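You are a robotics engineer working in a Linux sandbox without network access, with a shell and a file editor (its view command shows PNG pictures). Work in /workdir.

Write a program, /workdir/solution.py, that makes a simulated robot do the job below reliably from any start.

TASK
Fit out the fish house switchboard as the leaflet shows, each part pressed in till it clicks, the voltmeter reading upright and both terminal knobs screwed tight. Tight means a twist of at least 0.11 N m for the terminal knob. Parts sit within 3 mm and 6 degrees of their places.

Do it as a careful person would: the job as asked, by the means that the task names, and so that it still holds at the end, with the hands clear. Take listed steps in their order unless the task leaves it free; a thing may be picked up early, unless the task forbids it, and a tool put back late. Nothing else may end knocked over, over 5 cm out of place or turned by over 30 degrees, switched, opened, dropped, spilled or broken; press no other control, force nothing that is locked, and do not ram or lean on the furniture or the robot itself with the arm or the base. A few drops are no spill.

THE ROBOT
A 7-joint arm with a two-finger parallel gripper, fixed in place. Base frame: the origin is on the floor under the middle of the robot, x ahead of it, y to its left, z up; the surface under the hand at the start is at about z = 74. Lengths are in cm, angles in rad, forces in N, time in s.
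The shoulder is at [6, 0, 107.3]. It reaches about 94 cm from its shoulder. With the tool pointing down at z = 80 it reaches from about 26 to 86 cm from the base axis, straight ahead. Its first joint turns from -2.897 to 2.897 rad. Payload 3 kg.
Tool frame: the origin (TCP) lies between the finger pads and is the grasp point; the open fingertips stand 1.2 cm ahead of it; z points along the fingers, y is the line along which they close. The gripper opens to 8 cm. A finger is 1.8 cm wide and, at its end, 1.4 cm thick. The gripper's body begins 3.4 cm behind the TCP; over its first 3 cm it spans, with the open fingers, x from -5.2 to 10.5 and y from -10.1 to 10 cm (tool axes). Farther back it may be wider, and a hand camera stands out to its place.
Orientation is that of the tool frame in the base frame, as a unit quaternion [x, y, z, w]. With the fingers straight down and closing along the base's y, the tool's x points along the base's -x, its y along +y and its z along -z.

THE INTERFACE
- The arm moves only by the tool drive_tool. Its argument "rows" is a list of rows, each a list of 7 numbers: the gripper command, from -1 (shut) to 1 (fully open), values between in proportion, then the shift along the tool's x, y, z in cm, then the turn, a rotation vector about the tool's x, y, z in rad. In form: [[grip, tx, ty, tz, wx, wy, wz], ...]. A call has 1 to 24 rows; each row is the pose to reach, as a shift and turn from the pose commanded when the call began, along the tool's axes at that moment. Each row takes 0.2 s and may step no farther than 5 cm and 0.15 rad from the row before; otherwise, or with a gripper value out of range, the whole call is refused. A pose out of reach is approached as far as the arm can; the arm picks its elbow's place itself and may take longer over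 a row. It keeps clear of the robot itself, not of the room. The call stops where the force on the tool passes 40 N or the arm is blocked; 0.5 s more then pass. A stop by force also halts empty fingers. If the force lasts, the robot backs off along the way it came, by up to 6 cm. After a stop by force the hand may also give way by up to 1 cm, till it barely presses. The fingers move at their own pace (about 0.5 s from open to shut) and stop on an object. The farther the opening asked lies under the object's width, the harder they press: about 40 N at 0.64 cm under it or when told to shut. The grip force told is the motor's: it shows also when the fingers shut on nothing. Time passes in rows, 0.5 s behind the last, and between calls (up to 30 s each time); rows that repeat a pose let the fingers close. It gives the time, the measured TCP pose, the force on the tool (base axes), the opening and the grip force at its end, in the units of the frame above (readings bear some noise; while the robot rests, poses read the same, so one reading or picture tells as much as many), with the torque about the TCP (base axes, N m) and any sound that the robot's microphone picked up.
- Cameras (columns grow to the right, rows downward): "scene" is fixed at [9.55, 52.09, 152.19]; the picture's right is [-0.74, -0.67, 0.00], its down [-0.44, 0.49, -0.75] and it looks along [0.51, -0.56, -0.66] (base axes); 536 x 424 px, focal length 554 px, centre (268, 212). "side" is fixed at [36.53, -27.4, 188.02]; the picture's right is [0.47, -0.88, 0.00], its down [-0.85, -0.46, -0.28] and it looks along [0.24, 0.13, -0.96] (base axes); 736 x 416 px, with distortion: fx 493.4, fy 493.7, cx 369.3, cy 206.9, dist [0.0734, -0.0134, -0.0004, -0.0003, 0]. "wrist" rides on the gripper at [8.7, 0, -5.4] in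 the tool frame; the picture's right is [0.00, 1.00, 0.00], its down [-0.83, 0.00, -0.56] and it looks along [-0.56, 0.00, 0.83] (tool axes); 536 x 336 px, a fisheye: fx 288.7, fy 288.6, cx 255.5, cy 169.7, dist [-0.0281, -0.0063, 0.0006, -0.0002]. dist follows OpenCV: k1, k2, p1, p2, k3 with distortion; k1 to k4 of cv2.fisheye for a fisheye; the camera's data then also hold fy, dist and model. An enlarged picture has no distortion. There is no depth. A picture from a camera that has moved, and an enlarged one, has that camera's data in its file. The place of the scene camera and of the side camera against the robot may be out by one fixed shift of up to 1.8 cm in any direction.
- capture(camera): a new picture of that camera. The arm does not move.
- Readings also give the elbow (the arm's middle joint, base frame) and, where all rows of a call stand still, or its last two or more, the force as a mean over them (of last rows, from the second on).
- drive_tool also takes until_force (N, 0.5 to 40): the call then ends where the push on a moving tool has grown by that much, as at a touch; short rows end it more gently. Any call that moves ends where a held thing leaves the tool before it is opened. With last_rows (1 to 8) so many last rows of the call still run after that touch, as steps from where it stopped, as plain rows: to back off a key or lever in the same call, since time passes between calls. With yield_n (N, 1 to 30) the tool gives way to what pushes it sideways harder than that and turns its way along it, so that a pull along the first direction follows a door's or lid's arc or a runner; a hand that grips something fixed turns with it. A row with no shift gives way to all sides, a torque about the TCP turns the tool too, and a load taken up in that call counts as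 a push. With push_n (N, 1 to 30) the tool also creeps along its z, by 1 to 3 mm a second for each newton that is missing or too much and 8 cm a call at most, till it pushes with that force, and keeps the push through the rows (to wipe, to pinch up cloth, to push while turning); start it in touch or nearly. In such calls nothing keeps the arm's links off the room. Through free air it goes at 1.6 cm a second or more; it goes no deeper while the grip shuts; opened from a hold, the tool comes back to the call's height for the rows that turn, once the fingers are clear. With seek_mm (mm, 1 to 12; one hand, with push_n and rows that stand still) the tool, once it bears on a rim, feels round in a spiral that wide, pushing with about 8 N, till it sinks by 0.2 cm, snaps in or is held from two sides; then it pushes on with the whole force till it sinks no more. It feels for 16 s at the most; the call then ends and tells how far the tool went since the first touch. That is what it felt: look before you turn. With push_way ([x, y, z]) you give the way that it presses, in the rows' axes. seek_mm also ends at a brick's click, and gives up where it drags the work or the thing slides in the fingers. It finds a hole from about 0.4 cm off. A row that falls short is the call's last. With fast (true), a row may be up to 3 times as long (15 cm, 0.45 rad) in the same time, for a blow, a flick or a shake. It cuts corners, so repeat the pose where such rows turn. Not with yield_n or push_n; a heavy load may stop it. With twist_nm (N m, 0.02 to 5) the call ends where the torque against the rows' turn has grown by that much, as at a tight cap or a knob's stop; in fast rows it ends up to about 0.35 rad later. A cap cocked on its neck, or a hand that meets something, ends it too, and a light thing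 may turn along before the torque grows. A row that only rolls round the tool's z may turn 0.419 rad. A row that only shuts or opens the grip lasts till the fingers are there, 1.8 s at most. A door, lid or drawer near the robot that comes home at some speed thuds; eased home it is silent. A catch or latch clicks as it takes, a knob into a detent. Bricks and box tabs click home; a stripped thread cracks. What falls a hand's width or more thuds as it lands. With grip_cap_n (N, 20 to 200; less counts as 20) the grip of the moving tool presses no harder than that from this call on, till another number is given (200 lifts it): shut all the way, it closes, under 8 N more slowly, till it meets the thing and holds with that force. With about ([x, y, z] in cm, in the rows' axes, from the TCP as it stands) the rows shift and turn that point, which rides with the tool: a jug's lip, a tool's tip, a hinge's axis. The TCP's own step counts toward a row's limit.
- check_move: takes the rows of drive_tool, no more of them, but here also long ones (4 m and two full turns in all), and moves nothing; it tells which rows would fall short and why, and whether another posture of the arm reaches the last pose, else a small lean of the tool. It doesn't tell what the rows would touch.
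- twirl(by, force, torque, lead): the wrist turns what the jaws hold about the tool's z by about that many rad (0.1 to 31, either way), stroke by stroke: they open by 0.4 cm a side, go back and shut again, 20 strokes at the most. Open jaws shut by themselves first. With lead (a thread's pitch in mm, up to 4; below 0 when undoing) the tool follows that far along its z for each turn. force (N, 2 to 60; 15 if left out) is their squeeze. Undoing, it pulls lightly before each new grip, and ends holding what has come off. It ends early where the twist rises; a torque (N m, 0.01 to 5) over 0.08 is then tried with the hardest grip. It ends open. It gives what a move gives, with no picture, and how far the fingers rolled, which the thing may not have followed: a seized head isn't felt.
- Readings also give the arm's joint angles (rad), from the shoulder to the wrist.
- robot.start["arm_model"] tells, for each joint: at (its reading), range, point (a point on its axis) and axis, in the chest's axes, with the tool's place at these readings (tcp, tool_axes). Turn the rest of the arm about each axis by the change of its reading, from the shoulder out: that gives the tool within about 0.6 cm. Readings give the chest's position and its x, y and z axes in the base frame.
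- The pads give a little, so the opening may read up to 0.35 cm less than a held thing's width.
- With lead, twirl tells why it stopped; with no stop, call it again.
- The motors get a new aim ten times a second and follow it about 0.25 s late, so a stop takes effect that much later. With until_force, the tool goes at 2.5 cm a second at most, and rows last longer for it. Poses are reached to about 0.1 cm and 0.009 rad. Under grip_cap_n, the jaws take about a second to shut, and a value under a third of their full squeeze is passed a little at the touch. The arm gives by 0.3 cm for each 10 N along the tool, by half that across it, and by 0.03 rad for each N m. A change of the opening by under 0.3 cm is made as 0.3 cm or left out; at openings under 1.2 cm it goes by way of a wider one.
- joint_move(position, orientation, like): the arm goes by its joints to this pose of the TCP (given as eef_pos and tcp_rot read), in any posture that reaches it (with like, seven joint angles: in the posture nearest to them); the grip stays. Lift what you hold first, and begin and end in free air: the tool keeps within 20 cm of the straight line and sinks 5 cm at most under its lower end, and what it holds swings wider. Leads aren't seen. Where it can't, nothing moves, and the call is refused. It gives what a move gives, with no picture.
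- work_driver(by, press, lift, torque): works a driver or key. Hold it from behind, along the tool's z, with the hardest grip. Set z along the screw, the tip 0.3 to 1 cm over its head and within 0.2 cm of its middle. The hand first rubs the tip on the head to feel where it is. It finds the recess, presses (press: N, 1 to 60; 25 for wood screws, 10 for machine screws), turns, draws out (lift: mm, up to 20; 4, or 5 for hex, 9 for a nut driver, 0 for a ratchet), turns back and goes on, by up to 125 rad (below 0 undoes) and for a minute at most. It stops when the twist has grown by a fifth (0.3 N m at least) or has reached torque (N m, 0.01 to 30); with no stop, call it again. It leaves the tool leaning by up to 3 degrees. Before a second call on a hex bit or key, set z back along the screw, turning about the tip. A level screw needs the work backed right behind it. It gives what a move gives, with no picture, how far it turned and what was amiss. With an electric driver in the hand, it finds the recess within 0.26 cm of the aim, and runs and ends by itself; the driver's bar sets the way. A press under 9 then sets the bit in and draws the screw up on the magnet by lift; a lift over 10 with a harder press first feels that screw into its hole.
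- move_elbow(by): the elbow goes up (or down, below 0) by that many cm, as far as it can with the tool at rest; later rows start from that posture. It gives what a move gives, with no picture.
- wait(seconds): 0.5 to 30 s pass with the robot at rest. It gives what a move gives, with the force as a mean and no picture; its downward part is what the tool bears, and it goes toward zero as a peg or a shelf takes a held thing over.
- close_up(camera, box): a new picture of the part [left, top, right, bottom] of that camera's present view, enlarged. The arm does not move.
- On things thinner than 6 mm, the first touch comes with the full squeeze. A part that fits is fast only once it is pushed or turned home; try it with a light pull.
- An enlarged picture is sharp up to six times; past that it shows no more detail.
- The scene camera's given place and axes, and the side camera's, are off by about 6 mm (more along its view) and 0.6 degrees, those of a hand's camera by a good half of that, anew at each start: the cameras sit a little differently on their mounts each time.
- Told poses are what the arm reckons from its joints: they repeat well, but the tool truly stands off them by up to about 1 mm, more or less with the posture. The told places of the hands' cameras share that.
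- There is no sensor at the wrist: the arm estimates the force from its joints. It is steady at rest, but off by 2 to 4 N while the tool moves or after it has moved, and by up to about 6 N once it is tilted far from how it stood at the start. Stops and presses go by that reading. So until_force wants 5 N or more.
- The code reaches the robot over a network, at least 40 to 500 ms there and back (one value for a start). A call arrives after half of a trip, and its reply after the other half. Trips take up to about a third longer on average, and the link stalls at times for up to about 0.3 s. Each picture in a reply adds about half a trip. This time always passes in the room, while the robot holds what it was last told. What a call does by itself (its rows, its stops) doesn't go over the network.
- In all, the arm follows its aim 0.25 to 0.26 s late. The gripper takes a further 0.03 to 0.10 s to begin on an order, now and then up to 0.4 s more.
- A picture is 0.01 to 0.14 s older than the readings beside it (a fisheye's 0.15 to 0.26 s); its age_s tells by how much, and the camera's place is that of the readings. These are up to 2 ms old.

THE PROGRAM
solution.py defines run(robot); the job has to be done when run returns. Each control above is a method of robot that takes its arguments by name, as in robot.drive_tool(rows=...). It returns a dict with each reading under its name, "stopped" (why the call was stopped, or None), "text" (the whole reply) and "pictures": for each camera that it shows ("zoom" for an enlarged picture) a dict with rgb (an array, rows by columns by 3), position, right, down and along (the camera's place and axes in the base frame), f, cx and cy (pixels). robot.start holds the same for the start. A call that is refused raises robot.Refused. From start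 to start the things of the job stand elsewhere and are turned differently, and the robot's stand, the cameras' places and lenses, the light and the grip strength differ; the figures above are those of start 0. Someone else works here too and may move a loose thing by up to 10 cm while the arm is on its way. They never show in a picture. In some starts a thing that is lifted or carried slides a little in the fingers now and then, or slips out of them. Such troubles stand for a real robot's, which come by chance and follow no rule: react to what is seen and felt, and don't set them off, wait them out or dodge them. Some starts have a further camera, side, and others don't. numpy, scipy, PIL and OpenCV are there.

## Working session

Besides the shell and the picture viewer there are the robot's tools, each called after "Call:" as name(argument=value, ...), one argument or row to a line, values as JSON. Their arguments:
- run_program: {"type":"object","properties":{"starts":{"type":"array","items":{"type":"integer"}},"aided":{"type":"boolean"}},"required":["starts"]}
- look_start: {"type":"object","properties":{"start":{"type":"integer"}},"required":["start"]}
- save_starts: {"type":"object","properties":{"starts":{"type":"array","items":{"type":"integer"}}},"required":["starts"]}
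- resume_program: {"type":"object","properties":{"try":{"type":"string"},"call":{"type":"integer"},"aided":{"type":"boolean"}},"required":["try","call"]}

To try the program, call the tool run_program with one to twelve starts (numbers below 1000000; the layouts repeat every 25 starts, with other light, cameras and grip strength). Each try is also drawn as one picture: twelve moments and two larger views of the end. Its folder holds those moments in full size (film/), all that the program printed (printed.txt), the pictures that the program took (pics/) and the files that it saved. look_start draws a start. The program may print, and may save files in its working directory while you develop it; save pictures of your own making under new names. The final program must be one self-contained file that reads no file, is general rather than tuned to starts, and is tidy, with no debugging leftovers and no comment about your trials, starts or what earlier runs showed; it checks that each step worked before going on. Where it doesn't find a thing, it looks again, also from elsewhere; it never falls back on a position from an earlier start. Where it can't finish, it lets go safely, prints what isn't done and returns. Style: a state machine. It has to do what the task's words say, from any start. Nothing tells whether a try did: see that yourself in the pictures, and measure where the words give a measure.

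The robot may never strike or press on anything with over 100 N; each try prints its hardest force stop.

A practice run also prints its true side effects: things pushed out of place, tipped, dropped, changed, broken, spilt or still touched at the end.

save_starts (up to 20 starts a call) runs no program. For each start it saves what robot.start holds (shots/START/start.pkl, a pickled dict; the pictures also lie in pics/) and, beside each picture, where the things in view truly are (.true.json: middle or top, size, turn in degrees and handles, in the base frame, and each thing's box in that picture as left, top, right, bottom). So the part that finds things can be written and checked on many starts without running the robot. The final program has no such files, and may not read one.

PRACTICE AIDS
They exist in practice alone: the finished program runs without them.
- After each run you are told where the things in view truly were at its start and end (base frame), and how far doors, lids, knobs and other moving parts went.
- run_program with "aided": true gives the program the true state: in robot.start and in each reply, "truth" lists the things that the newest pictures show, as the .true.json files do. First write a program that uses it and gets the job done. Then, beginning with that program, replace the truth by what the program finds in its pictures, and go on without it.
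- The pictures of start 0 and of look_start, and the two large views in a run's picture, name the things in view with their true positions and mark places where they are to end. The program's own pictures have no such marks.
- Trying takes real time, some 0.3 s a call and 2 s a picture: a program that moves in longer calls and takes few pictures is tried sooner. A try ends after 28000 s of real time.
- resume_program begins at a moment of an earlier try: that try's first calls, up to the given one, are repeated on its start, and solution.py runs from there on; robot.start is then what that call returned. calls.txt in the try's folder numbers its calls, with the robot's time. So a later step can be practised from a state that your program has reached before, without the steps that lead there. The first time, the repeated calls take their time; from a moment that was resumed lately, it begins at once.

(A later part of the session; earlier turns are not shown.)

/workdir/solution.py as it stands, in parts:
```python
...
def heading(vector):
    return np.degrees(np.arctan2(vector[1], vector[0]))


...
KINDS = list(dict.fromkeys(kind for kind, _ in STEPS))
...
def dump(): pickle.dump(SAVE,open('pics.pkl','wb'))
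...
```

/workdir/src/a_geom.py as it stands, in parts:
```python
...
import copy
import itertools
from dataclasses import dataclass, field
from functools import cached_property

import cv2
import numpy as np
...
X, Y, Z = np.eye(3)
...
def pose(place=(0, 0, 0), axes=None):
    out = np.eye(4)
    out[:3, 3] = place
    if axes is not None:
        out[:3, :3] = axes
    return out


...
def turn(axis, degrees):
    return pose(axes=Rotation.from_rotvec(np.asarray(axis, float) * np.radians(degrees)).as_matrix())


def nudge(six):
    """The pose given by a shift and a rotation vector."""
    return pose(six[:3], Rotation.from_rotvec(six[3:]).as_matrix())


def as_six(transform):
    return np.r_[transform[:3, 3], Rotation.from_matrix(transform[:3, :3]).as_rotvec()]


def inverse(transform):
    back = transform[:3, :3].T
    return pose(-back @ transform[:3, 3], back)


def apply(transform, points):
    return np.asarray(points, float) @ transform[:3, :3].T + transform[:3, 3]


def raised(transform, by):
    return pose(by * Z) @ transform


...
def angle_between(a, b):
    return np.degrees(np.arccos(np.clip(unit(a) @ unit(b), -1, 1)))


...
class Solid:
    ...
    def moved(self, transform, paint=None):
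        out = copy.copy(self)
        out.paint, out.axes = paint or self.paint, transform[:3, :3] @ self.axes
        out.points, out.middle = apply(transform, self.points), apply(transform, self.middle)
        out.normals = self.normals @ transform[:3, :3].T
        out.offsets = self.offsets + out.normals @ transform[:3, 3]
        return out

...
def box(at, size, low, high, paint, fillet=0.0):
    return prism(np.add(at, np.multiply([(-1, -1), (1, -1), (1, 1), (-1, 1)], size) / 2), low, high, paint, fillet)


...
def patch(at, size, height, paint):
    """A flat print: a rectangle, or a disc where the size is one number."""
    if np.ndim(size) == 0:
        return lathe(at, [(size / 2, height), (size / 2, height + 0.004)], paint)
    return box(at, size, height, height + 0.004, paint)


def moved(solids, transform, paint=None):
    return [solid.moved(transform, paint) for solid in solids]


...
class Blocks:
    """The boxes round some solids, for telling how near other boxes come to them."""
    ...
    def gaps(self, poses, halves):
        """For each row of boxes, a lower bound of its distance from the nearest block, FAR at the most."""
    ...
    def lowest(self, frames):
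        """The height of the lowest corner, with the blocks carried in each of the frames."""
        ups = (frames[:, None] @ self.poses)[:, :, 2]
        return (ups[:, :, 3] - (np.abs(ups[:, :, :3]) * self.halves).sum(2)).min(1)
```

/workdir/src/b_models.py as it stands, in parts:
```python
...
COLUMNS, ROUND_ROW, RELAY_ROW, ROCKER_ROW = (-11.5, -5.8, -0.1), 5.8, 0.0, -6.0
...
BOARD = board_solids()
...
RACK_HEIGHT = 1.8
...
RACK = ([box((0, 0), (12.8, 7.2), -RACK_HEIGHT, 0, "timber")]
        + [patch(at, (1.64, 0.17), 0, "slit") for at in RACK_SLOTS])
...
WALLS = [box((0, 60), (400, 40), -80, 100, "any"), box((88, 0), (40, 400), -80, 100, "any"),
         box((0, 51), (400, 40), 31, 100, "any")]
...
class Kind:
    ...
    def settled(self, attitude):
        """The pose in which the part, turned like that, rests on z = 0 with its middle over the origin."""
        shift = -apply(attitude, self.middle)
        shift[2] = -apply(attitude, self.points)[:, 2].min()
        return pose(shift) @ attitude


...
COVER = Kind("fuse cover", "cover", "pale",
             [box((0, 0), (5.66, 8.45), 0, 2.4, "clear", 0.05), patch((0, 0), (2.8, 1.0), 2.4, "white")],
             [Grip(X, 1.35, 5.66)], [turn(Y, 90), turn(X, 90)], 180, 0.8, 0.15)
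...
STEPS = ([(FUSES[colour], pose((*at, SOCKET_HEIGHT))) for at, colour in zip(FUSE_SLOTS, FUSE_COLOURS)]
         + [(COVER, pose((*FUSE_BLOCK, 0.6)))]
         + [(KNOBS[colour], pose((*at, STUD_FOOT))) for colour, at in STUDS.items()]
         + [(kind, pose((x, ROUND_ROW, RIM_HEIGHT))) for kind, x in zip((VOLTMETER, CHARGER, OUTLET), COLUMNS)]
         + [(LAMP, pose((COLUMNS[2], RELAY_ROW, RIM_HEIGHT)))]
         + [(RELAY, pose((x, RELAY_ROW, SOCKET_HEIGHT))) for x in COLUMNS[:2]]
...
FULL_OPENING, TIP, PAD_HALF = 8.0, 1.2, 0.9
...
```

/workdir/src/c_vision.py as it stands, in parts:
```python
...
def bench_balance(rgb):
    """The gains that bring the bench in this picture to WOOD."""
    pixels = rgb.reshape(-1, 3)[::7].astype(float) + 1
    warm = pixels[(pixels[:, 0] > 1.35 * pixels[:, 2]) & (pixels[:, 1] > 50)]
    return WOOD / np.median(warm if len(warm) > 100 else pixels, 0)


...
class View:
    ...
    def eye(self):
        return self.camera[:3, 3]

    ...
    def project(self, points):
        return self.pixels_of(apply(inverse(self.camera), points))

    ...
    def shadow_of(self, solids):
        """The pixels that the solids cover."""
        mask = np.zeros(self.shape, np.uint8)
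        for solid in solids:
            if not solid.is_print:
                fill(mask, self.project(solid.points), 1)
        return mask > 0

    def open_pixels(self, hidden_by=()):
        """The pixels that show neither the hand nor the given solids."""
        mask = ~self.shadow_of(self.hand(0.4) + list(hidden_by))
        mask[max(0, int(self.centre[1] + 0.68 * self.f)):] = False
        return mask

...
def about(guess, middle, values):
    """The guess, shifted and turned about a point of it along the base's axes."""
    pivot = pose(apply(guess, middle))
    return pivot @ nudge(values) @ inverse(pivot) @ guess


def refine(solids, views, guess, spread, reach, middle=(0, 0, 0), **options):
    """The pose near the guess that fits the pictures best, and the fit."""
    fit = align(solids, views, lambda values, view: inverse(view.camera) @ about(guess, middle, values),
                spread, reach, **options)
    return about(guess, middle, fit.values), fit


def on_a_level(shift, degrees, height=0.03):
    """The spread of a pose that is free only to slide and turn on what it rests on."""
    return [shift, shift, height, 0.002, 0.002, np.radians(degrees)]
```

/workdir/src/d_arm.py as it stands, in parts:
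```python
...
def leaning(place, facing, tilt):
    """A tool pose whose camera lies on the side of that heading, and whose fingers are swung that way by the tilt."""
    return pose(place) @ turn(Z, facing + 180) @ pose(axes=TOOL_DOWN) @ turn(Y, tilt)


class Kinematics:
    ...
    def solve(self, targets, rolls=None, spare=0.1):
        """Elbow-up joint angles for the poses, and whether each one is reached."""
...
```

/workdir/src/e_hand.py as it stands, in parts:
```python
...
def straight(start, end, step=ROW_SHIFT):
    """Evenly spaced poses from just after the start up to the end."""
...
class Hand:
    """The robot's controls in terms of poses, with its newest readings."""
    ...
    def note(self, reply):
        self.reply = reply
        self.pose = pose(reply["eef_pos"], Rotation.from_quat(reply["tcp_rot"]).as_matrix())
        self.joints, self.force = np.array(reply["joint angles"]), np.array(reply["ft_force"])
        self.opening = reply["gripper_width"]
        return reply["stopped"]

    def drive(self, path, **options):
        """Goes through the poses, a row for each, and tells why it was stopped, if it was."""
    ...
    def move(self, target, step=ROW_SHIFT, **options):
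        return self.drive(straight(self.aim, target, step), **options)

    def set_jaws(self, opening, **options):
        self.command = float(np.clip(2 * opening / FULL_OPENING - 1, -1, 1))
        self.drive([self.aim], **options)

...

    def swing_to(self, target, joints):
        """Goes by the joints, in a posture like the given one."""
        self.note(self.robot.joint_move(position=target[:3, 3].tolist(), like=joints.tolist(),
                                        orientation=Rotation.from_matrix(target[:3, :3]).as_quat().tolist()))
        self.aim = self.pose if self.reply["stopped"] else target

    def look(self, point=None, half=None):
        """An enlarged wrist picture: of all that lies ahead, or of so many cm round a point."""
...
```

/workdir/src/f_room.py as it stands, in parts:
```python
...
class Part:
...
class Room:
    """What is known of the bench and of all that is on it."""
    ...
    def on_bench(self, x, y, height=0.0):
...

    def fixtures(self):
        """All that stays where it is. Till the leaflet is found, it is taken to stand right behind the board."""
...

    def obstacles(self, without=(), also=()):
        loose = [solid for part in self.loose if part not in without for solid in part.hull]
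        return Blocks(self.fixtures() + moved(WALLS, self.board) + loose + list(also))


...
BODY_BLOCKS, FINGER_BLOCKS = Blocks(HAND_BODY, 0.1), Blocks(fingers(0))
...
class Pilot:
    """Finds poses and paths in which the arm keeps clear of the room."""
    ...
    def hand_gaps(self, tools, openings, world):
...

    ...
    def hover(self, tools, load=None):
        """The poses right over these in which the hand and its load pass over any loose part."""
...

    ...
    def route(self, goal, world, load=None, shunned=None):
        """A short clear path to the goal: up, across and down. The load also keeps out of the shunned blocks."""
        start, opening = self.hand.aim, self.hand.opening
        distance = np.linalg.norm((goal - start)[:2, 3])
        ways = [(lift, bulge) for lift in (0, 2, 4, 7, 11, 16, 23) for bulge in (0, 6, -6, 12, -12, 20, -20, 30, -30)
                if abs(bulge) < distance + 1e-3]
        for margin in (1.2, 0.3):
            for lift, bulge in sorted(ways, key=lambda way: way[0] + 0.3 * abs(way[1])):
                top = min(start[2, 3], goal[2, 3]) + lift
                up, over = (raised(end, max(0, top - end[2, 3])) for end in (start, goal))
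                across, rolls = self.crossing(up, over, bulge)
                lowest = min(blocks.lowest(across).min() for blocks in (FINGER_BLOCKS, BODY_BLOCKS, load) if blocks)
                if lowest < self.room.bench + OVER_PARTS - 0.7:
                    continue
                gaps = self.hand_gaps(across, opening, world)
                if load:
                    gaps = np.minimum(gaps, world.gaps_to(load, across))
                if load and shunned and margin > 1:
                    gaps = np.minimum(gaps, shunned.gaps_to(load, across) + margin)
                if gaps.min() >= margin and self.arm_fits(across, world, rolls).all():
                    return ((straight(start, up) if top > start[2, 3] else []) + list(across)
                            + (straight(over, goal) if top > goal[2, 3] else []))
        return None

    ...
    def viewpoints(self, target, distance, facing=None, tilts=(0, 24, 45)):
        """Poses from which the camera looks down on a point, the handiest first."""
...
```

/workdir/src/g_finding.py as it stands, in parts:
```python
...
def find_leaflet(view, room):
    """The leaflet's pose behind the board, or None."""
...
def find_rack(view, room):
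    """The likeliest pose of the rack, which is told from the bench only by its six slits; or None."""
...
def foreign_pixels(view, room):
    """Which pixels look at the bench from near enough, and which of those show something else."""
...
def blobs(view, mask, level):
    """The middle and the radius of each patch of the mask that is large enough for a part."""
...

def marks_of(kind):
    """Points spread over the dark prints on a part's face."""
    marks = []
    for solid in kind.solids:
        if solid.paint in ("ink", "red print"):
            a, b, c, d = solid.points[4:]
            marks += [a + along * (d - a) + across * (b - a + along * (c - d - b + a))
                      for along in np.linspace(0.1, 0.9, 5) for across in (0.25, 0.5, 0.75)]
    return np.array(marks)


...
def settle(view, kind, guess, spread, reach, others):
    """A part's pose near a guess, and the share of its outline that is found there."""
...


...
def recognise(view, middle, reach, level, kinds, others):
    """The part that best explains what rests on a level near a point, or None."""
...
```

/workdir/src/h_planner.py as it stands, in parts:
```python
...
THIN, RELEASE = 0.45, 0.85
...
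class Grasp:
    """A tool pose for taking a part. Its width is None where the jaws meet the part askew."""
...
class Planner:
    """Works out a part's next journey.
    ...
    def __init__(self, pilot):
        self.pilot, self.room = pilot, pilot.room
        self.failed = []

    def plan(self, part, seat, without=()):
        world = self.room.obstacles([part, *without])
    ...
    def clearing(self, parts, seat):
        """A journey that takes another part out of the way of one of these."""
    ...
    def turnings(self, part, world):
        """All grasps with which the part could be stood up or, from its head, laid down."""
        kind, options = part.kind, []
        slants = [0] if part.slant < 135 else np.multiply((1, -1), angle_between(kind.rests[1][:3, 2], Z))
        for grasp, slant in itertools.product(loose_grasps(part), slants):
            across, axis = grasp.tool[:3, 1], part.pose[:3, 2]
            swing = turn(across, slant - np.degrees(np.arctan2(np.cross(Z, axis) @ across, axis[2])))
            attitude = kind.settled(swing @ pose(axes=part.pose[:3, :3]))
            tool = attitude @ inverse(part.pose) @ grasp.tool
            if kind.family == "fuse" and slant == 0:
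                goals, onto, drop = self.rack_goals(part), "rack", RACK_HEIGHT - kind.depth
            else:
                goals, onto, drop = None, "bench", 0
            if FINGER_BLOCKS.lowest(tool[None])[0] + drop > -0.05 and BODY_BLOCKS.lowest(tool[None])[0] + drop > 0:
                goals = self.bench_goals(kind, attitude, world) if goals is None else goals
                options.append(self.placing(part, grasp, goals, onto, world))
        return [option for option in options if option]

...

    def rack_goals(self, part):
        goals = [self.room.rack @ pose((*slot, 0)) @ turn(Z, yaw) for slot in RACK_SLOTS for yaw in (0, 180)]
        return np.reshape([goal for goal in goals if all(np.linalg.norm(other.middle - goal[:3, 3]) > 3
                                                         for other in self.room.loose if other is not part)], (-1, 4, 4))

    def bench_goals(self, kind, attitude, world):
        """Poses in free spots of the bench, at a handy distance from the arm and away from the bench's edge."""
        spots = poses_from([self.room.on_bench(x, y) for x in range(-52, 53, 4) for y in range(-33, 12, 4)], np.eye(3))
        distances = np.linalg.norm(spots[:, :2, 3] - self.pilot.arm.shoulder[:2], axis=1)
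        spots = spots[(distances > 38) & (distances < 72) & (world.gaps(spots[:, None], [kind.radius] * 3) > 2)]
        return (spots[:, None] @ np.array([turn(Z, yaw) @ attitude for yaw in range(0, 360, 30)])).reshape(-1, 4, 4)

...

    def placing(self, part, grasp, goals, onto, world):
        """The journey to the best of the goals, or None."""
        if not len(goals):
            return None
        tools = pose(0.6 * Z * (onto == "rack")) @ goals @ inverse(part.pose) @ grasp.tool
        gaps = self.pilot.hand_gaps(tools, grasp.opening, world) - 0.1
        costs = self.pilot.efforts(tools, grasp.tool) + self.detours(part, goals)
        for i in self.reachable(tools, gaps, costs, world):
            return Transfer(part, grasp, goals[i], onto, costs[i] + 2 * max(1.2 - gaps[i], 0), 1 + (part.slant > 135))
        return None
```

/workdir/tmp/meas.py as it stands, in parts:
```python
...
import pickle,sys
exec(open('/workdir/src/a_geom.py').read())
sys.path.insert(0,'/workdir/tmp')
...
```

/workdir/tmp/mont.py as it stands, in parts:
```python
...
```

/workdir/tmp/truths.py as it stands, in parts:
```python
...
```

```bash
cd /workdir && cat > src/i_scout.py <<'E'


# ---------------------------------------------------------------- keeping track of the parts

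NEAR_SPOTS = [(0, 12), (33, 10), (33, -20), (0, -20), (-33, -20), (-33, 10)]
ALL_SPOTS = [(x * side, y) for y, side in ((15, 1), (-7, -1), (-27, 1)) for x in (-44, -22, 0, 22, 44)]


class Scout:
    """Keeps what is known of the room in step with what the camera sees."""

    def __init__(self, hand, room):
        self.hand, self.room = hand, room
        self.leads, self.dismissed = [], []

    def wanted(self):
        return Counter(kind for kind, _ in STEPS[len(self.room.fitted):])

    def missing(self):
        return self.wanted() - Counter(part.kind for part in self.room.loose)

    def knows_all(self):
        return not self.missing() and self.room.leaflet is not None and self.room.rack is not None

    def solids_near(self, point, but=None):
        known = self.room.fixtures() + [solid for part in self.room.loose if part is not but for solid in part.hull]
        return [solid for solid in known if not solid.is_print and np.linalg.norm(solid.middle - point) < solid.radius + 9]

    def next_lead(self):
        """The next point that is worth a look, and from how far."""
        while self.leads:
            point, distance, is_patch = self.leads.pop(0)
            known = [part.middle for part in self.room.loose] + self.dismissed
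            if not is_patch or all(np.linalg.norm((point - other)[:2]) > 3 for other in known):
                return point, distance
        return None

    def plan_search(self, spots, distance):
        self.dismissed = []
        self.leads += [(self.room.on_bench(*spot), distance, False) for spot in spots]

    def look_round(self, point):
        self.dismissed = []
        self.leads.insert(0, (np.r_[point[:2], self.room.bench], 30, False))

    def find_fixtures(self, view):
        room = self.room
        if room.leaflet is None:
            room.leaflet = find_leaflet(view, room)
        guess = find_rack(view, room) if room.rack is None else None
        if guess is not None:
            rack, fit = refine(RACK, [self.hand.look(guess[:3, 3], 9)], guess, on_a_level(0.5, 3), 0.4,
                               blockers=lambda _: room.fixtures())
            room.rack = rack if fit.support > 0.6 else None

    def take_stock(self):
        """From one wide picture, forgets the parts that have gone and takes a close look at each new patch."""
        room, view = self.room, self.hand.look()
        self.find_fixtures(view)
        looked, foreign = foreign_pixels(view, room)
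        for part in list(room.loose):
            shadow = view.shadow_of(part.solids)
            if shadow.any() and looked[shadow].mean() > 0.9 and foreign[shadow].mean() < 0.12:
                room.loose.remove(part)
        tried = []
        while self.missing():
            known = view.shadow_of(solid for part in room.loose for solid in part.solids)
            patches = [(middle, radius) for middle, radius
                       in blobs(view, foreign & ~ndimage.binary_dilation(known, iterations=4), room.bench + 1)
                       if radius < 9 and all(np.linalg.norm(middle - other) > 1 for other in tried)
                       and sum(np.linalg.norm(middle - other) < 2 for other in self.dismissed) < 2]
            if not patches:
                return
            middle, radius = patches[0]
            tried.append(middle)
            if not in_plain_view(view, middle, radius):
                self.leads.append((middle, 28, True))
            elif not self.identify(self.hand.look(middle, max(3, radius + 1.5)), middle, 0.7 * radius, room.bench):
                self.dismissed.append(middle)

    def identify(self, view, middle, reach, level):
        part = recognise(view, middle, max(reach, 1.5), level, self.wanted(), self.solids_near(middle))
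        if part is None or any(np.linalg.norm(part.middle - other.middle) < 1 for other in self.room.loose):
            return None
        self.room.loose.append(part)
        return part

    def look_again(self, part):
        """Takes a close look at a part's place, and returns the part that is there now, or None."""
        view = self.hand.look(part.middle, part.kind.radius + 1.5)
        in_slot = part.kind.family == "fuse" and part.slant < 25
        spread = [0.1, 0.1, 0.15, 0.08, 0.08, 0.05] if in_slot else on_a_level(0.3, 10)
        found, support = settle(view, part.kind, part.pose, spread, 0.3, self.solids_near(part.middle, part))
        self.room.loose.remove(part)
        if support > 0.72:
            self.room.loose.append(Part(part.kind, found))
            return self.room.loose[-1]
        return self.identify(view, part.middle, 1.5, self.room.bench + RACK_HEIGHT if in_slot else part.floor)
E
cat > src/j_job.py <<'E'


# ---------------------------------------------------------------- the job

BENCH_HEIGHT = 74.0
FIRST_BEARINGS = (0, -40, 40, -20, 20)
CALIBRATION_VIEWS = ((-14, 180, 50), (14, 180, 0), (14, 90, 0), (-14, 90, 50))
JOURNEYS_A_STEP, SEARCHES_A_STEP = 14, 3
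TOUCH, KNOB_TWIST, THREAD_PITCH = 10.0, 0.17, 1.0
SLOT_OFFSETS = [(0, y) for y in (0, 0.07, -0.07, 0.14, -0.14, 0.22, -0.22)] + [
    (x, y) for y in (0, 0.09, -0.09) for x in (0.12, -0.12)] + [(0, 0.31), (0, -0.31)]
SEAT_OFFSETS = [(0, 0)] + [tuple(r * turn(Z, yaw)[:2, 0]) for r in (0.16, 0.32) for yaw in (0, 180, 90, 270, 45, 225, 135, 315)]


class State(Enum):
    FIND_BOARD = auto()
    CALIBRATE = auto()
    SURVEY = auto()
    CHOOSE = auto()
    APPROACH = auto()
    GRASP = auto()
    CARRY = auto()
    SET_DOWN = auto()
    STAND_IN_RACK = auto()
    ALIGN = auto()
    INSERT = auto()
    PRESS = auto()
    SCREW = auto()
    CHECK = auto()
    PUT_BACK = auto()
    RECOVER = auto()
    FINISH = auto()
    DONE = auto()


class Job:
    """The state machine. Each state has a method of its name, which returns the next state."""

    def __init__(self, robot):
        self.robot, self.hand = robot, Hand(robot)
        self.room = self.pilot = self.planner = self.scout = None
        self.bearings = list(FIRST_BEARINGS)
        self.transfer = self.held = self.seated = None
        self.journeys = self.searches = 0

    def run(self, state=State.FIND_BOARD):
        while state is not State.DONE:
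            try:
                state = getattr(self, state.name.lower())()
            except self.robot.Refused:
                state = State.DONE if state is State.FINISH else State.RECOVER
        for kind, _ in STEPS[len(self.room.fitted) if self.room else 0:]:
            print("Not fitted:", kind.name)

    @property
    def kind(self):
        return self.transfer.part.kind

    @property
    def load(self):
        return Blocks(moved(self.kind.hull, self.held))

    def holding(self):
        return self.held is not None and self.hand.opening > 0.2

    def travel(self, goals):
        """Goes to the first of the poses to which there is a way, and tells whether the hand arrived."""
        load, shunned = (self.load, self.room.holes()) if self.held is not None else (None, None)
        world = self.room.obstacles()
        for goal in goals[:4]:
            path = self.pilot.route(goal, world, load, shunned)
            if path is not None:
                return self.hand.follow(path)
        return False

    def let_go(self, opening):
        """Takes the push off the part, opens the jaws and rises clear."""
        hand = self.hand
        hand.ease()
        hand.set_jaws(opening)
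        self.held = None
        hand.move(raised(hand.aim, self.kind.top + 1.5))

    # ---- getting to know the room

    def find_board(self):
        hand = self.hand
        if not self.bearings:
            return State.FINISH
        tool = pose(hand.arm.shoulder * (1, 1, 0)) @ turn(Z, self.bearings.pop(0)) @ leaning((37, 0, BENCH_HEIGHT + 32), 180, 10)
        hand.swing_to(tool, hand.arm.solve(tool)[0][0])
        view = hand.look()
        hand.lens.seating, hand.lens.gains = np.eye(4), bench_balance(view.raw)
        board = find_board(view, BENCH_HEIGHT)
        if board is None:
            return State.FIND_BOARD
        self.room = Room(board)
        self.pilot, self.scout = Pilot(hand, self.room), Scout(hand, self.room)
        self.planner = Planner(self.pilot)
        return State.CALIBRATE

    def calibrate(self):
        hand, room, views = self.hand, self.room, []
        for x, facing, tilt in CALIBRATION_VIEWS:
            target = apply(room.board, (x, 0, 0))
            if self.travel(self.pilot.viewpoints(target, 24, facing, [tilt])):
                views.append(hand.look(apply(room.board, (x / 2, 0, 0)), 17))
        if len(views) < 3 or min(calibrate(hand.lens, room, views, reach, 0.5) for reach in (1.2, 0.3)) < 0.7:
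            self.room = None
            return State.FIND_BOARD
        hand.lens.gains = np.median([bench_balance(view.raw) for view in views], 0)
        self.scout.plan_search(NEAR_SPOTS, 36)
        return State.SURVEY

    def survey(self):
        scout = self.scout
        if scout.knows_all():
            scout.leads = []
            return State.CHOOSE
        lead = scout.next_lead()
        if lead is None:
            if self.searches >= SEARCHES_A_STEP:
                return State.CHOOSE
            self.searches += 1
            scout.plan_search(ALL_SPOTS, 24 + 4 * self.searches)
            return State.SURVEY
        self.hand.command_jaws(FULL_OPENING)
        if self.travel(self.pilot.viewpoints(*lead, facing=180 if self.room.leaflet is None else None)):
            scout.take_stock()
        return State.SURVEY

    # ---- taking a part

    def choose(self):
        room = self.room
        if len(room.fitted) == len(STEPS) or self.journeys >= JOURNEYS_A_STEP or room.rack is None:
            return State.FINISH
        kind, seat = STEPS[len(room.fitted)]
        self.journeys += 1
        self.transfer = self.planner.next_journey([part for part in room.loose if part.kind is kind], room.board @ seat)
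        if self.transfer:
            return State.APPROACH
        if self.searches >= SEARCHES_A_STEP:
            return State.FINISH
        room.loose.clear()
        self.searches += 1
        self.scout.plan_search(NEAR_SPOTS, 32)
        return State.SURVEY

    def approach(self):
        """Hovers over the part and makes sure that it is still as the plan has it."""
        transfer = self.transfer
        planned, grasp = transfer.part, transfer.grasp
        self.hand.command_jaws(grasp.opening)
        if not self.travel(self.pilot.hover(grasp.tool[None])):
            return self.shun_grasp()
        part = self.scout.look_again(planned)
        if part is None:
            self.scout.look_round(planned.middle)
            return State.SURVEY
        change = part.pose @ inverse(planned.pose)
        if (part.kind is not planned.kind or np.linalg.norm(part.middle - planned.middle) > 0.6
                or np.linalg.norm(as_six(change)[3:]) > 0.1):
            return State.CHOOSE
        transfer.part, grasp.tool = part, change @ grasp.tool
        return State.GRASP

    def grasp(self):
        hand, part, grasp = self.hand, self.transfer.part, self.transfer.grasp
        feels_floor = grasp.tool[2, 3] > 0 and FINGER_BLOCKS.lowest(grasp.tool[None])[0] < part.floor + 0.1
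        if not (hand.follow(straight(hand.aim, self.pilot.hover(grasp.tool[None])[0]))
                and hand.follow(straight(hand.aim, raised(grasp.tool, 0.25 * feels_floor), 1.0), until_force=TOUCH)):
            return self.shun_grasp()
        floor_error = 0.0
        if feels_floor:
            hand.feel_down(grasp.tool[2, 3] - 0.65, 0.45)
            floor_error = hand.pose[2, 3] - grasp.tool[2, 3]
            if abs(floor_error) > 0.2:
                return self.shun_grasp()
            hand.move(raised(grasp.tool, floor_error + 0.02))
        hand.set_jaws(0)
        if hand.opening < 0.25 or (grasp.width and not -0.4 < hand.opening - grasp.width < 0.15):
            hand.set_jaws(grasp.opening)
            return self.shun_grasp()
        self.held = centred(inverse(hand.pose) @ raised(part.pose, floor_error), part.kind, grasp.width)
        self.room.loose.remove(part)
        return State.CARRY

    def shun_grasp(self):
        """Backs off from a grasp that didn't work out, and has its surroundings looked at anew."""
        self.planner.failed.append(self.transfer.grasp.tool)
        self.hand.move(self.pilot.hover(self.hand.aim[None])[0])
        if self.transfer.part in self.room.loose:
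            self.room.loose.remove(self.transfer.part)
        self.scout.look_round(self.transfer.part.middle)
        return State.SURVEY

    def carry(self):
        hand, transfer = self.hand, self.transfer
        hand.move(self.pilot.hover(hand.aim[None], self.load)[0])
        tool = transfer.goal @ inverse(self.held)
        over = self.pilot.hover(tool[None], self.load) if transfer.onto == "bench" else [raised(tool, self.kind.entry + 0.9)]
        arrived = self.holding() and self.travel(over)
        if not self.holding():
            return State.RECOVER
        if not arrived:
            return State.PUT_BACK
        return {"bench": State.SET_DOWN, "rack": State.STAND_IN_RACK, "board": State.ALIGN}[transfer.onto]

    # ---- putting it down

    def set_down(self):
        hand, transfer = self.hand, self.transfer
        tool = transfer.goal @ inverse(self.held)
        if not hand.move(raised(tool, 0.3), 1.0, until_force=TOUCH):
            hand.feel_down(tool[2, 3] - 0.9, 0.55)
        if not self.holding():
            return State.RECOVER
        if hand.pose[2, 3] > tool[2, 3] + 1.2:
            self.planner.taken.append(transfer.goal[:3, 3])
            return State.PUT_BACK
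        self.let_go(transfer.grasp.opening)
        self.room.loose.append(Part(self.kind, transfer.goal))
        return State.CHOOSE

    def put_back(self):
        """Picks a free spot of the bench for a part that can't go where it was meant to."""
        self.journeys += 1
        self.hand.move(self.pilot.hover(self.hand.aim[None], self.load)[0])
        transfer = self.planner.putting_back(self.transfer, self.held)
        if transfer is None or self.journeys > JOURNEYS_A_STEP + 3:
            return State.RECOVER
        self.transfer = transfer
        return State.CARRY

    def probe(self, tool, offsets, sunk):
        """Lowers the part at one offset after another, till it gets below the height at which it would bear on a rim.

        Returns the tool's pose for the part seated at that offset, or None.
        """
        hand, kind = self.hand, self.kind
        for offset in offsets:
            trial = pose(self.transfer.goal[:3, :2] @ offset) @ tool
            clear = raised(trial, kind.entry + 0.3)
            rising = [raised(hand.aim, max(0, clear[2, 3] - hand.aim[2, 3]))]
            hand.drive(rising + [clear] * 2 + straight(clear, raised(trial, kind.entry - 0.5), 0.2))
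            if not self.holding():
                break
            if hand.pose[2, 3] - tool[2, 3] < sunk:
                return trial
        return None

    def stand_in_rack(self):
        tool = self.probe(self.transfer.goal @ inverse(self.held), SLOT_OFFSETS, self.kind.entry - 0.13)
        if tool is None:
            return State.PUT_BACK if self.holding() else State.RECOVER
        self.let_go(self.transfer.grasp.opening)
        self.room.loose.append(Part(self.kind, self.transfer.goal))
        return State.CHOOSE

    # ---- fitting it

    def align(self):
        """Measures, in one picture, how the part sits in the jaws and where its seat is."""
        hand, kind, transfer = self.hand, self.kind, self.transfer
        view = hand.look(apply(hand.aim @ self.held, (0, 0, -0.5 - kind.depth / 2)), kind.radius + 2)
        held, support = seen_in_hand(view, kind, self.held)
        if support > 0.5:
            self.held = held
        elif kind is not COVER:
            return State.PUT_BACK
        in_the_way = moved(kind.solids, view.tool @ self.held) + [s for part in self.room.fitted for s in part.hull]
        spot = apply(inverse(self.room.board), transfer.goal[:3, 3])
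        board, fit = refine(BOARD, [view], self.room.board, [0.07, 0.07, 0.04, 0.001, 0.001, 0.002], 0.15,
                            middle=spot, blockers=lambda _: in_the_way)
        goal = board @ inverse(self.room.board) @ transfer.goal if fit.support > 0.5 else transfer.goal
        self.seated = goal @ inverse(self.held)
        if self.pilot.hand_gaps(raised(self.seated, 0.45)[None], hand.opening, self.room.obstacles())[0] < 0.05:
            return State.PUT_BACK
        return State.INSERT

    def insert(self):
        kind = self.kind
        tool = self.probe(self.seated, SEAT_OFFSETS, kind.entry - min(0.2, (kind.entry - kind.catch) / 2))
        if tool is None:
            return State.PUT_BACK if self.holding() else State.RECOVER
        self.seated = tool
        return State.SCREW if kind.family == "knob" else State.PRESS

    def press(self):
        hand = self.hand
        clicked = hand.press(raised(self.seated, self.kind.catch))
        if not clicked:
            return State.PUT_BACK
        self.let_go(self.transfer.grasp.width + RELEASE)
        return State.CHECK

    def screw(self):
        hand = self.hand
        hand.move(raised(self.seated, self.kind.catch - 0.15))
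        for _ in range(6):
            reason = hand.twirl(KNOB_TWIST, THREAD_PITCH)
            if reason and "torque" in reason:
                self.let_go(self.transfer.grasp.opening)
                return State.CHECK
        self.let_go(self.transfer.grasp.opening)
        self.scout.look_round(self.transfer.goal[:3, 3])
        return State.SURVEY

    def check(self):
        self.room.fitted.append(Part(self.kind, self.transfer.goal))
        self.journeys = self.searches = 0
        self.planner.failed.clear()
        return State.CHOOSE

    # ---- when things go wrong, and at the end

    def recover(self):
        """Lays down what the hand may hold, and has the part looked for round the hand."""
        hand = self.hand
        self.journeys += 1
        if self.room is None:
            return State.FIND_BOARD
        hand.aim = hand.pose
        if self.holding():
            hand.move(raised(hand.aim, self.room.bench - self.load.lowest(hand.aim[None])[0] - 0.5), 0.5, until_force=TOUCH)
            self.let_go(self.transfer.grasp.opening)
        self.held = None
        self.scout.look_round(hand.pose[:3, 3])
        return State.SURVEY if self.journeys < JOURNEYS_A_STEP else State.FINISH

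    def finish(self):
        self.hand.command_jaws(FULL_OPENING)
        if self.room:
            self.travel(self.pilot.viewpoints(self.room.on_bench(0, -16), 36))
        return State.DONE


def run(robot):
    Job(robot).run()
E
python - <<'E'
p='src/a_geom.py'; s=open(p).read()
s=s.replace("import itertools\nfrom dataclasses import dataclass, field\n","import itertools\nfrom collections import Counter\nfrom dataclasses import dataclass, field\nfrom enum import Enum, auto\n")
open(p,'w').write(s)

p='src/e_hand.py'; s=open(p).read()
i=s.index("    def set_jaws("); j=s.index("    def swing_to(")
s=s[:i]+'''    def follow(self, path, **options):
        """Goes through free air and tells whether it got to the path's end."""
        if self.drive(path, **options):
            return False
        miss = as_six(inverse(self.aim) @ self.pose)
        if np.linalg.norm(miss[:3]) < 0.3 and np.linalg.norm(miss[3:]) < 0.025:
            return True
        self.aim = self.pose
        return False

    def command_jaws(self, opening):
        """Sets the opening that goes with the coming moves."""
        self.command = float(np.clip(2 * opening / FULL_OPENING - 1, -1, 1))

    def set_jaws(self, opening):
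        self.command_jaws(opening)
        self.drive([self.aim])

    def feel_down(self, lowest, step):
        """Sinks step by step, down to a height at the most, and tells whether something bears the hand."""
        while self.aim[2, 3] > lowest + 0.01:
            stopped = self.move(raised(self.aim, -min(step, self.aim[2, 3] - lowest)), 0.25)
            if stopped or self.pose[2, 3] - self.aim[2, 3] > 0.14:
                return True
        return False

    def ease(self):
        """Takes off a downward push."""
        if self.pose[2, 3] - self.aim[2, 3] > 0.05:
            self.move(raised(self.aim, self.pose[2, 3] - self.aim[2, 3]))

    def press(self, touching):
        """Presses down from a pose, harder and harder, and tells whether something clicked."""
        for depth in np.arange(0.5, 2.6, 0.35):
            stopped = self.move(raised(touching, -depth), 0.3)
            if "snap" in str(self.reply.get("heard")):
                return True
            if stopped:
                break
        return False

    def twirl(self, torque, pitch):
        """Screws on what the jaws hold, for some strokes, and tells why it was stopped, if it was."""
        self.note(self.robot.twirl(by=25, force=15, torque=torque, lead=pitch))
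        self.aim = self.pose
        self.command_jaws(self.opening)
        return self.reply["stopped"]

'''+s[j:]
open(p,'w').write(s)

p='src/f_room.py'; s=open(p).read()
s=s.replace('''    def obstacles(self, without=(), also=()):
        loose = [solid for part in self.loose if part not in without for solid in part.hull]
        return Blocks(self.fixtures() + moved(WALLS, self.board) + loose + list(also))
''','''    def obstacles(self, without=()):
        loose = [solid for part in self.loose if part not in without for solid in part.hull]
        return Blocks(self.fixtures() + moved(WALLS, self.board) + loose)

    def holes(self):
        """The air over the half of the board that has holes in it, into which a small part could fall."""
        return Blocks([box((COLUMNS[1], 0), (17, 18), 0, 40, "any").moved(self.board)])
''')
s=s.replace('''                    return ((straight(start, up) if top > start[2, 3] else []) + list(across)
                            + (straight(over, goal) if top > goal[2, 3] else []))''','''                    return ((straight(start, up) + [up] if top > start[2, 3] else []) + list(across)
                            + ([over] + straight(over, goal) if top > goal[2, 3] else []))''')
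open(p,'w').write(s)

p='src/g_finding.py'; s=open(p).read()
s=s.replace('''def marks_of(kind):''','''def in_plain_view(view, middle, radius):
    """Whether a patch is seen steeply enough, with room round it that neither the hand nor the frame cuts off."""
    ring = view.project(middle + (radius + 0.6) * np.array([X, Y, -X, -Y, 0 * X])).astype(int)
    return (angle_between(view.eye - middle, Z) < 46 and ring.min() >= 0 and ring.max() < min(view.shape)
            and view.open_pixels()[ring[:, 1], ring[:, 0]].all())


def marks_of(kind):''')
s+='''

def centred(held, kind, width):
    """A part's pose in the tool's frame, once the jaws have pushed it to their middle and squared it up."""
    if width is None:
        return held
    across = Y if kind.is_round else max((side * held[:3, axis] for axis in (0, 1) for side in (1, -1)), key=Y.__matmul__)
    middle = apply(held, kind.middle)
    squared = pose(middle) @ nudge(np.r_[0, 0, 0, np.cross(across, Y)]) @ pose(-middle) @ held
    return pose(-middle[1] * Y) @ squared


def seen_in_hand(view, kind, held):
    """The pose of the part that the jaws hold, in the tool's frame, and the share of its outline that is found."""
    to_camera = inverse(view.camera) @ view.tool
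    spread = [0.15, 0.05, 0.3, 0.01, 0.06, 0.1 if kind.is_round else 0.01]
    for reach in (0.3, 0.1):
        fit = align(kind.solids, [view], lambda values, _: to_camera @ about(held, kind.middle, values), spread, reach,
                    spacing=kind.radius / 25)
        held = about(held, kind.middle, fit.values)
    return held, fit.support
'''
open(p,'w').write(s)

p='src/h_planner.py'; s=open(p).read()
s=s.replace('''        self.failed = []

''','''        self.failed, self.taken = [], []

    def next_journey(self, parts, seat):
        """The journey that brings one of the parts nearest to the seat, or None."""
        plans = [plan for plan in (self.plan(part, seat) for part in parts) if plan]
        return min(plans, key=lambda plan: 20 * plan.to_follow + plan.cost) if plans else self.clearing(parts, seat)

''')
s=s.replace('''    def rack_goals(self, part):''','''    def putting_back(self, transfer, held):
        """The journey to a free spot of the bench for a part in the jaws, turned as it was taken."""
        part, world = transfer.part, self.room.obstacles()
        attitude = pose(axes=transfer.grasp.tool[:3, :3] @ held[:3, :3])
        part = Part(part.kind, pose(self.pilot.hand.aim[:3, 3]) @ attitude)
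        grasp = Grasp(part.pose @ inverse(held), transfer.grasp.width, transfer.grasp.opening, 0)
        return self.placing(part, grasp, self.bench_goals(part.kind, part.kind.settled(attitude), world), "bench", world, 0.4)

    def rack_goals(self, part):''')
s=s.replace('''        spots = spots[(distances > 38) & (distances < 72) & (world.gaps(spots[:, None], [kind.radius] * 3) > 2)]
''','''        free = (distances > 38) & (distances < 72) & (world.gaps(spots[:, None], [kind.radius] * 3) > 2)
        for place in self.taken:
            free &= np.linalg.norm(spots[:, :3, 3] - place, axis=1) > 14
        spots = spots[free]
''')
s=s.replace('''    def placing(self, part, grasp, goals, onto, world):
        """The journey to the best of the goals, or None."""''','''    def placing(self, part, grasp, goals, onto, world, short=0.0):
        """The journey to the best of the goals, or None. The hand may stop short of them by some height."""''')
s=s.replace('''pose(0.6 * Z * (onto == "rack")) @ goals''','''pose(short * Z) @ goals''')
s=s.replace('''options.append(self.placing(part, grasp, goals, onto, world))''','''options.append(self.placing(part, grasp, goals, onto, world, 0.6 if onto == "rack" else 0))''')
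open(p,'w').write(s)
E
sed -i 's/feels_floor = grasp.tool\[2, 3\] > 0 and FINGER_BLOCKS/feels_floor = FINGER_BLOCKS/' src/j_job.py
```

```text
(no output)
```

```bash
cd /workdir && python - <<'E'
p='src/j_job.py'; s=open(p).read()
s=s.replace('''        load, shunned = (self.load, self.room.holes()) if self.held is not None else (None, None)
        world = self.room.obstacles()
''','''        world, load = self.room.obstacles(), None if self.held is None else self.load
        shunned = self.room.holes() if load and self.kind.family in ("fuse", "knob") else None
''')
open(p,'w').write(s)
E
cat > exp/dev.py <<'E'


# ================= dev harness =================
import pickle, time, io, traceback, os
np.set_printoptions(precision=2,suppress=True,linewidth=200)
LOG=[]; DEV={'calls':0,'pics':0,'views':[],'t':0}
def log(*a):
    s=' '.join(str(x) for x in a); LOG.append(s)
    with open('log.txt','a') as f: f.write(s+'\n')
class Pk(pickle.Pickler):
    def persistent_id(s,o):
        if isinstance(o,Kind): return ('kind',KINDS.index(o))
        if isinstance(o,Spy): return ('robot',0)
        if isinstance(o,type) and globals().get(o.__name__) is o and o.__module__==Job.__module__: return ('cls',o.__name__)
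def unpk(path,robot):
    class U(pickle.Unpickler):
        def persistent_load(s,p): return KINDS[p[1]] if p[0]=='kind' else robot if p[0]=='robot' else globals()[p[1]]
    return U(open(path,'rb')).load()
class Spy:
    def __init__(s,r): s.r=r; s.start=r.start; s.Refused=r.Refused
    def __getattr__(s,n):
        def call(**k):
            try: r=getattr(s.r,n)(**k)
            except s.r.Refused as e: log('   REFUSED',n,e,str(k)[:300]); raise
            DEV['calls']+=1; DEV['t']=r.get('time_s',DEV['t'])
            if 'truth' in r: DEV['truth']=r['truth']
            if n=='drive_tool': DEV['last']='%d%s'%(len(k['rows']),'u' if 'until_force' in k else '')
            return r
        return call
def wrap(cls,name,after):
    old=getattr(cls,name) if cls else globals()[name]
    def new(*a,**k):
        out=old(*a,**k); after(out,*a,**k); return out
    if cls: setattr(cls,name,new)
    else: globals()[name]=new
_drive=Hand.drive
def drive(h,path,**o):
    path=list(path); out=_drive(h,path,**o); r=h.reply
    log('   c%d t%.0f rows %s'%(DEV['calls'],r['time_s'],DEV.get('last')),'at',h.pose[:3,3],'err',h.pose[:3,3]-path[-1][:3,3],'%.1f'%np.degrees(np.linalg.norm(as_six(inverse(path[-1])@h.pose)[3:])),'F',h.force,'w',h.opening,'q',h.joints[[2,3,5,6]].round(1),r.get('heard',''),'STOP '+out if out else '')
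    return out
Hand.drive=drive
def _look(v,h,*a,**k):
    DEV['views'].append((DEV['calls'],None,v.f,v.centre,v.told,v.opening,h.lens.seating,h.lens.gains)); v.n=DEV['pics']; DEV['pics']+=1
    log('   c%d look v%d'%(DEV['calls'],v.n),*a)
wrap(Hand,'look',_look)
wrap(Hand,'twirl',lambda o,h,*a: log('   c%d twirl'%DEV['calls'],h.pose[:3,3],o,{k:v for k,v in h.reply.items() if k in('fingers rolled','strokes','heard','ft_torque')}))
def pdesc(p): return None if p is None else '%s %s sl%.0f y%.0f'%(p.kind.name,p.middle,p.slant,heading(p.pose[:3,2] if 20<p.slant<160 else p.pose[:3,0]))
wrap(None,'recognise',lambda o,v,m,*a: log('    recognise at',m,'->',pdesc(o)))
wrap(None,'calibrate',lambda o,l,room,*a: log('    cal',as_six(l.seating)*[1,1,1,57,57,57],room.board[:3,3],round(heading(room.board[:3,0]),2),round(o,2)))
wrap(None,'find_leaflet',lambda o,v,room: log('    leaflet',None if o is None else ((inverse(room.board)@o)[:3,3],round(heading((inverse(room.board)@o)[:3,0]),1))))
def _settle(o,v,k,g,*a): DEV['settle']=o[1]
wrap(None,'settle',_settle)
wrap(Scout,'look_again',lambda o,s,p: log('    look_again',pdesc(p),'->',pdesc(o),'%.2f'%DEV['settle']))
wrap(None,'seen_in_hand',lambda o,v,k,h: log('    in hand',apply(o[0],k.middle)-apply(h,k.middle),np.degrees(as_six(o[0]@inverse(h))[3:]),'%.2f'%o[1]))
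def _refine(o,solids,views,g,*a,**k):
    if solids is BOARD or solids is RACK: log('    %s fit'%('board' if solids is BOARD else 'rack'),o[1].values[:3],'%.2f'%np.degrees(o[1].values[5]),'%.2f len %.0f'%(o[1].support,o[1].length),o[0][:3,3])
wrap(None,'refine',_refine)
wrap(Pilot,'route',lambda o,p,g,*a: o is None and log('    NO ROUTE to',g[:3,3]))
def _probe(o,j,tool,offs,sunk): log('    probe ->',None if o is None else (inverse(j.transfer.goal)[:3,:3]@(o-tool)[:3,3]),'height %.2f'%(j.hand.pose[2,3]-tool[2,3]))
wrap(Job,'probe',_probe)
def _press(o,h,t): log('    press ->',o,'height over catch %.2f'%(h.pose[2,3]-t[2,3]))
wrap(Hand,'press',_press)
TRAIL=[]
class Stop(Exception): pass
def spy_state(st):
    name=st.name.lower(); old=getattr(Job,name)
    def new(j):
        if st in (State.CHOOSE,State.SURVEY) or st in SAVE_AT:
            r=j.hand.reply; j.hand.reply={k:v for k,v in r.items() if k!='pictures'}
            with open('st_%04d_%s.pkl'%(DEV['calls'],name),'wb') as f: Pk(f).dump((j,st.name))
            pickle.dump(DEV['views'],open('views.pkl','wb'))
        if st is State.CHOOSE and len(j.room.fitted)>=STOP_AFTER: raise Stop
        log('%s c%d t%.0f cpu%.0f'%(st.name,DEV['calls'],DEV['t'],time.process_time()))
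        out=old(j)
        if st is State.CHOOSE and j.transfer and out is State.APPROACH:
            t=j.transfer; log('  >>',len(j.room.fitted),pdesc(t.part),'->',t.onto,t.goal[:3,3],'tilt %.0f'%np.degrees(np.arcsin(t.grasp.tool[2,0])),'width',t.grasp.width)
        if st is State.CHECK: TRAIL.append('[%d]'%len(j.room.fitted))
        if st is State.CARRY: TRAIL.append(j.transfer.onto[:2])
        if out in (State.PUT_BACK,State.RECOVER,State.FINISH) or (out is State.SURVEY and st not in (State.SURVEY,State.CALIBRATE)): TRAIL.append('%s>%s@%d'%(st.name,out.name,DEV['calls']))
        return out
    setattr(Job,name,new)
SAVE_AT=(State.ALIGN,State.APPROACH,State.SCREW); STOP_AFTER=99; RESUME=None
for st in State:
    if st is not State.DONE: spy_state(st)
def run(robot):
    spy=Spy(robot); t0=time.time()
    try:
        if RESUME:
            job,st=unpk(RESUME,spy); DEV['calls']=int(RESUME.split('st_')[-1][:4]); job.run(State[st])
        else: Job(spy).run()
    except Stop: pass
    except Exception: print(traceback.format_exc()); log(traceback.format_exc())
    pickle.dump(DEV['views'],open('views.pkl','wb'))
    print(' '.join(TRAIL)); print('calls',DEV['calls'],'pics',DEV['pics'],'t',DEV['t'],'cpu %.0f real %.0f'%(time.process_time(),time.time()-t0))
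E
cat > tmp/dev.sh <<'E'
cd /workdir; cat src/*.py exp/dev.py > solution.py; for l in "$@"; do echo "$l" >> solution.py; done; python -m pyflakes solution.py 2>/dev/null | head; python -c "import ast;ast.parse(open('solution.py').read())"
E
sh tmp/dev.sh STOP_AFTER=3; python -c "import solution"; cd tmp; cat > t.py <<'E'
from lib import *
B=pickle.load(open('boards2.pkl','rb'))
for s in range(25):
    st=pickle.load(open(f'/workdir/shots/{s}/start.pkl','rb')); W=Blocks(moved(WALLS,B[s]))
    T=np.array([pose((6,0,0))@turn(Z,a)@leaning((37,0,106),180,10) for a in (0,-40,40)])
    W.__class__; import builtins
    globals()['FAR']=30
    print(s,'bearing %.0f dist %.0f'%(heading(B[s][:3,3]-(6,0,0)),np.linalg.norm(B[s][:2,3]-(6,0))),'start',st['eef_pos'],'%.0f'%heading(np.array(st['eef_pos'])-(6,0,0)),apply(inverse(B[s]),T[:,:3,3])[:,0].round())
E
python t.py
```

```text
0 bearing -11 dist 58 start [29.45, -38.81, 107.93] -59 [-11.  13. -35.]
1 bearing 7 dist 61 start [53.38, 6.87, 104.03] 8 [  8.  31. -16.]
2 bearing 15 dist 67 start [40.94, 15.15, 101.6] 23 [17. 41. -7.]
3 bearing 14 dist 59 start [37.09, 41.96, 103.36] 53 [ 14.  38. -10.]
4 bearing -28 dist 63 start [38.94, -8.58, 109.59] -15 [ -7.  16. -18.]
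5 bearing 18 dist 59 start [34.54, 32.11, 108.12] 48 [18. 42. -6.]
6 bearing 6 dist 60 start [43.92, -20.8, 101.66] -29 [  7.  30. -17.]
7 bearing -3 dist 59 start [51.99, -10.16, 107.57] -12 [ -3.  20. -27.]
8 bearing 9 dist 59 start [45.56, 8.94, 103.03] 13 [ 10.  33. -14.]
9 bearing -13 dist 59 start [47.29, 10.85, 101.26] 15 [-13.  11. -37.]
10 bearing -12 dist 60 start [34.21, -26.74, 103.65] -43 [-13.  11. -36.]
11 bearing -1 dist 58 start [50.58, 15.14, 99.89] 19 [ -1.  23. -24.]
12 bearing -3 dist 59 start [43.12, -4.06, 102.6] -6 [ -3.  21. -27.]
13 bearing 14 dist 64 start [41.66, -24.85, 100.33] -35 [16. 40. -8.]
14 bearing 13 dist 61 start [47.91, 25.84, 108.02] 32 [ 14.  38. -10.]
15 bearing 19 dist 66 start [49.37, -0.07, 107.16] -0 [22. 46. -2.]
16 bearing -2 dist 56 start [50.86, -5.29, 103.71] -7 [ -2.  21. -26.]
17 bearing -11 dist 60 start [40.45, 15.74, 100.74] 25 [-11.  12. -35.]
18 bearing -2 dist 60 start [40.0, 39.09, 100.25] 49 [ -2.  22. -26.]
19 bearing 23 dist 70 start [48.31, 8.78, 105.61] 12 [27. 51.  3.]
20 bearing 20 dist 68 start [38.26, 37.77, 101.44] 49 [24. 48. -0.]
21 bearing 8 dist 58 start [46.34, 0.32, 100.09] 0 [  8.  32. -16.]
22 bearing 8 dist 60 start [38.11, 29.98, 104.45] 43 [  8.  32. -16.]
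23 bearing -37 dist 65 start [52.55, 1.24, 101.93] 2 [-17.   6. -28.]
24 bearing 12 dist 62 start [45.15, -17.92, 99.46] -25 [ 13.  37. -11.]
```

Call:
run_program(
  starts=[0],
)

```text
start 0: the program ran to its end; ended at 183 s after 127 calls; force stops 0; side effects: none; picture: runs/017_start0/film.png
truly, at the start (base frame, cm): flat fuse middle [78.1, -4.2, 74.2], turned -166.0 degrees; flat fuse middle [48.3, -33.3, 74.2], turned 114.0 degrees; flat fuse middle [45.8, -25.9, 74.2], turned 135.0 degrees; flat fuse middle [60.9, -29.1, 74.2], turned -113.0 degrees; flat fuse middle [36.9, -34.1, 74.2], turned 130.0 degrees; flat fuse middle [43.3, -31.7, 74.2], turned 55.0 degrees; fuse cover middle [75.9, -32.7, 75.2], turned -67.0 degrees; cube relay middle [46.9, 8.7, 75.4], turned -149.0 degrees; cube relay middle [78.0, 18.3, 75.4], turned 0.0 degrees; rocker switch middle [46.2, -0.1, 75.2], turned -107.0 degrees; rocker switch middle [68.6, 14.0, 75.2], turned 137.0 degrees; rocker switch middle [51.8, -26.7, 75.2], turned 37.0 degrees; voltmeter middle [79.3, 3.4, 75.8], turned 41.0 degrees; usb charger middle [59.8, 25.5, 75.8], turned -153.0 degrees; power outlet middle [59.8, 5.4, 75.8], turned -8.0 degrees; dome lamp middle [87.9, 25.1, 75.7], turned -157.0 degrees
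truly, at the end (base frame, cm): flat fuse middle [53.2, -34.8, 76.1], turned 90.0 degrees; flat fuse middle [48.3, -33.3, 74.2], turned 114.0 degrees; flat fuse middle [45.8, -25.9, 74.2], turned 135.0 degrees; flat fuse middle [60.9, -29.1, 74.2], turned -113.0 degrees; flat fuse middle [36.9, -34.1, 74.2], turned 130.0 degrees; flat fuse middle [43.3, -31.7, 74.2], turned 55.0 degrees; fuse cover middle [75.9, -32.7, 75.2], turned -67.0 degrees; cube relay middle [46.9, 8.7, 75.4], turned -149.0 degrees; cube relay middle [78.0, 18.3, 75.4], turned 0.0 degrees; rocker switch middle [46.2, -0.1, 75.2], turned -107.0 degrees; rocker switch middle [68.6, 14.0, 75.2], turned 137.0 degrees; rocker switch middle [51.8, -26.7, 75.2], turned 37.0 degrees; voltmeter middle [79.3, 3.4, 75.8], turned 41.0 degrees; usb charger middle [59.8, 25.5, 75.8], turned -153.0 degrees; power outlet middle [59.8, 5.4, 75.8], turned -8.0 degrees; dome lamp middle [87.9, 25.1, 75.7], turned -157.0 degrees
Not fitted: red fuse
Not fitted: yellow fuse
Not fitted: blue fuse
Not fitted: red fuse
Not fitted: yellow fuse
Not fitted: blue fuse
Not fitted: fuse cover
Not fitted: red knob
Not fitted: black knob
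Not fitted: voltmeter
Not fitted: USB charger
Not fitted: power outlet
Not fitted: lamp
Not fitted: relay
Not fitted: relay
Not fitted: green rocker
Not fitted: blue rocker
Not fitted: red rocker
be ra APPROACH>SURVEY@95 CHOOSE>FINISH@126
calls 127 pics 47 t 183.0 cpu 37 real 182
```

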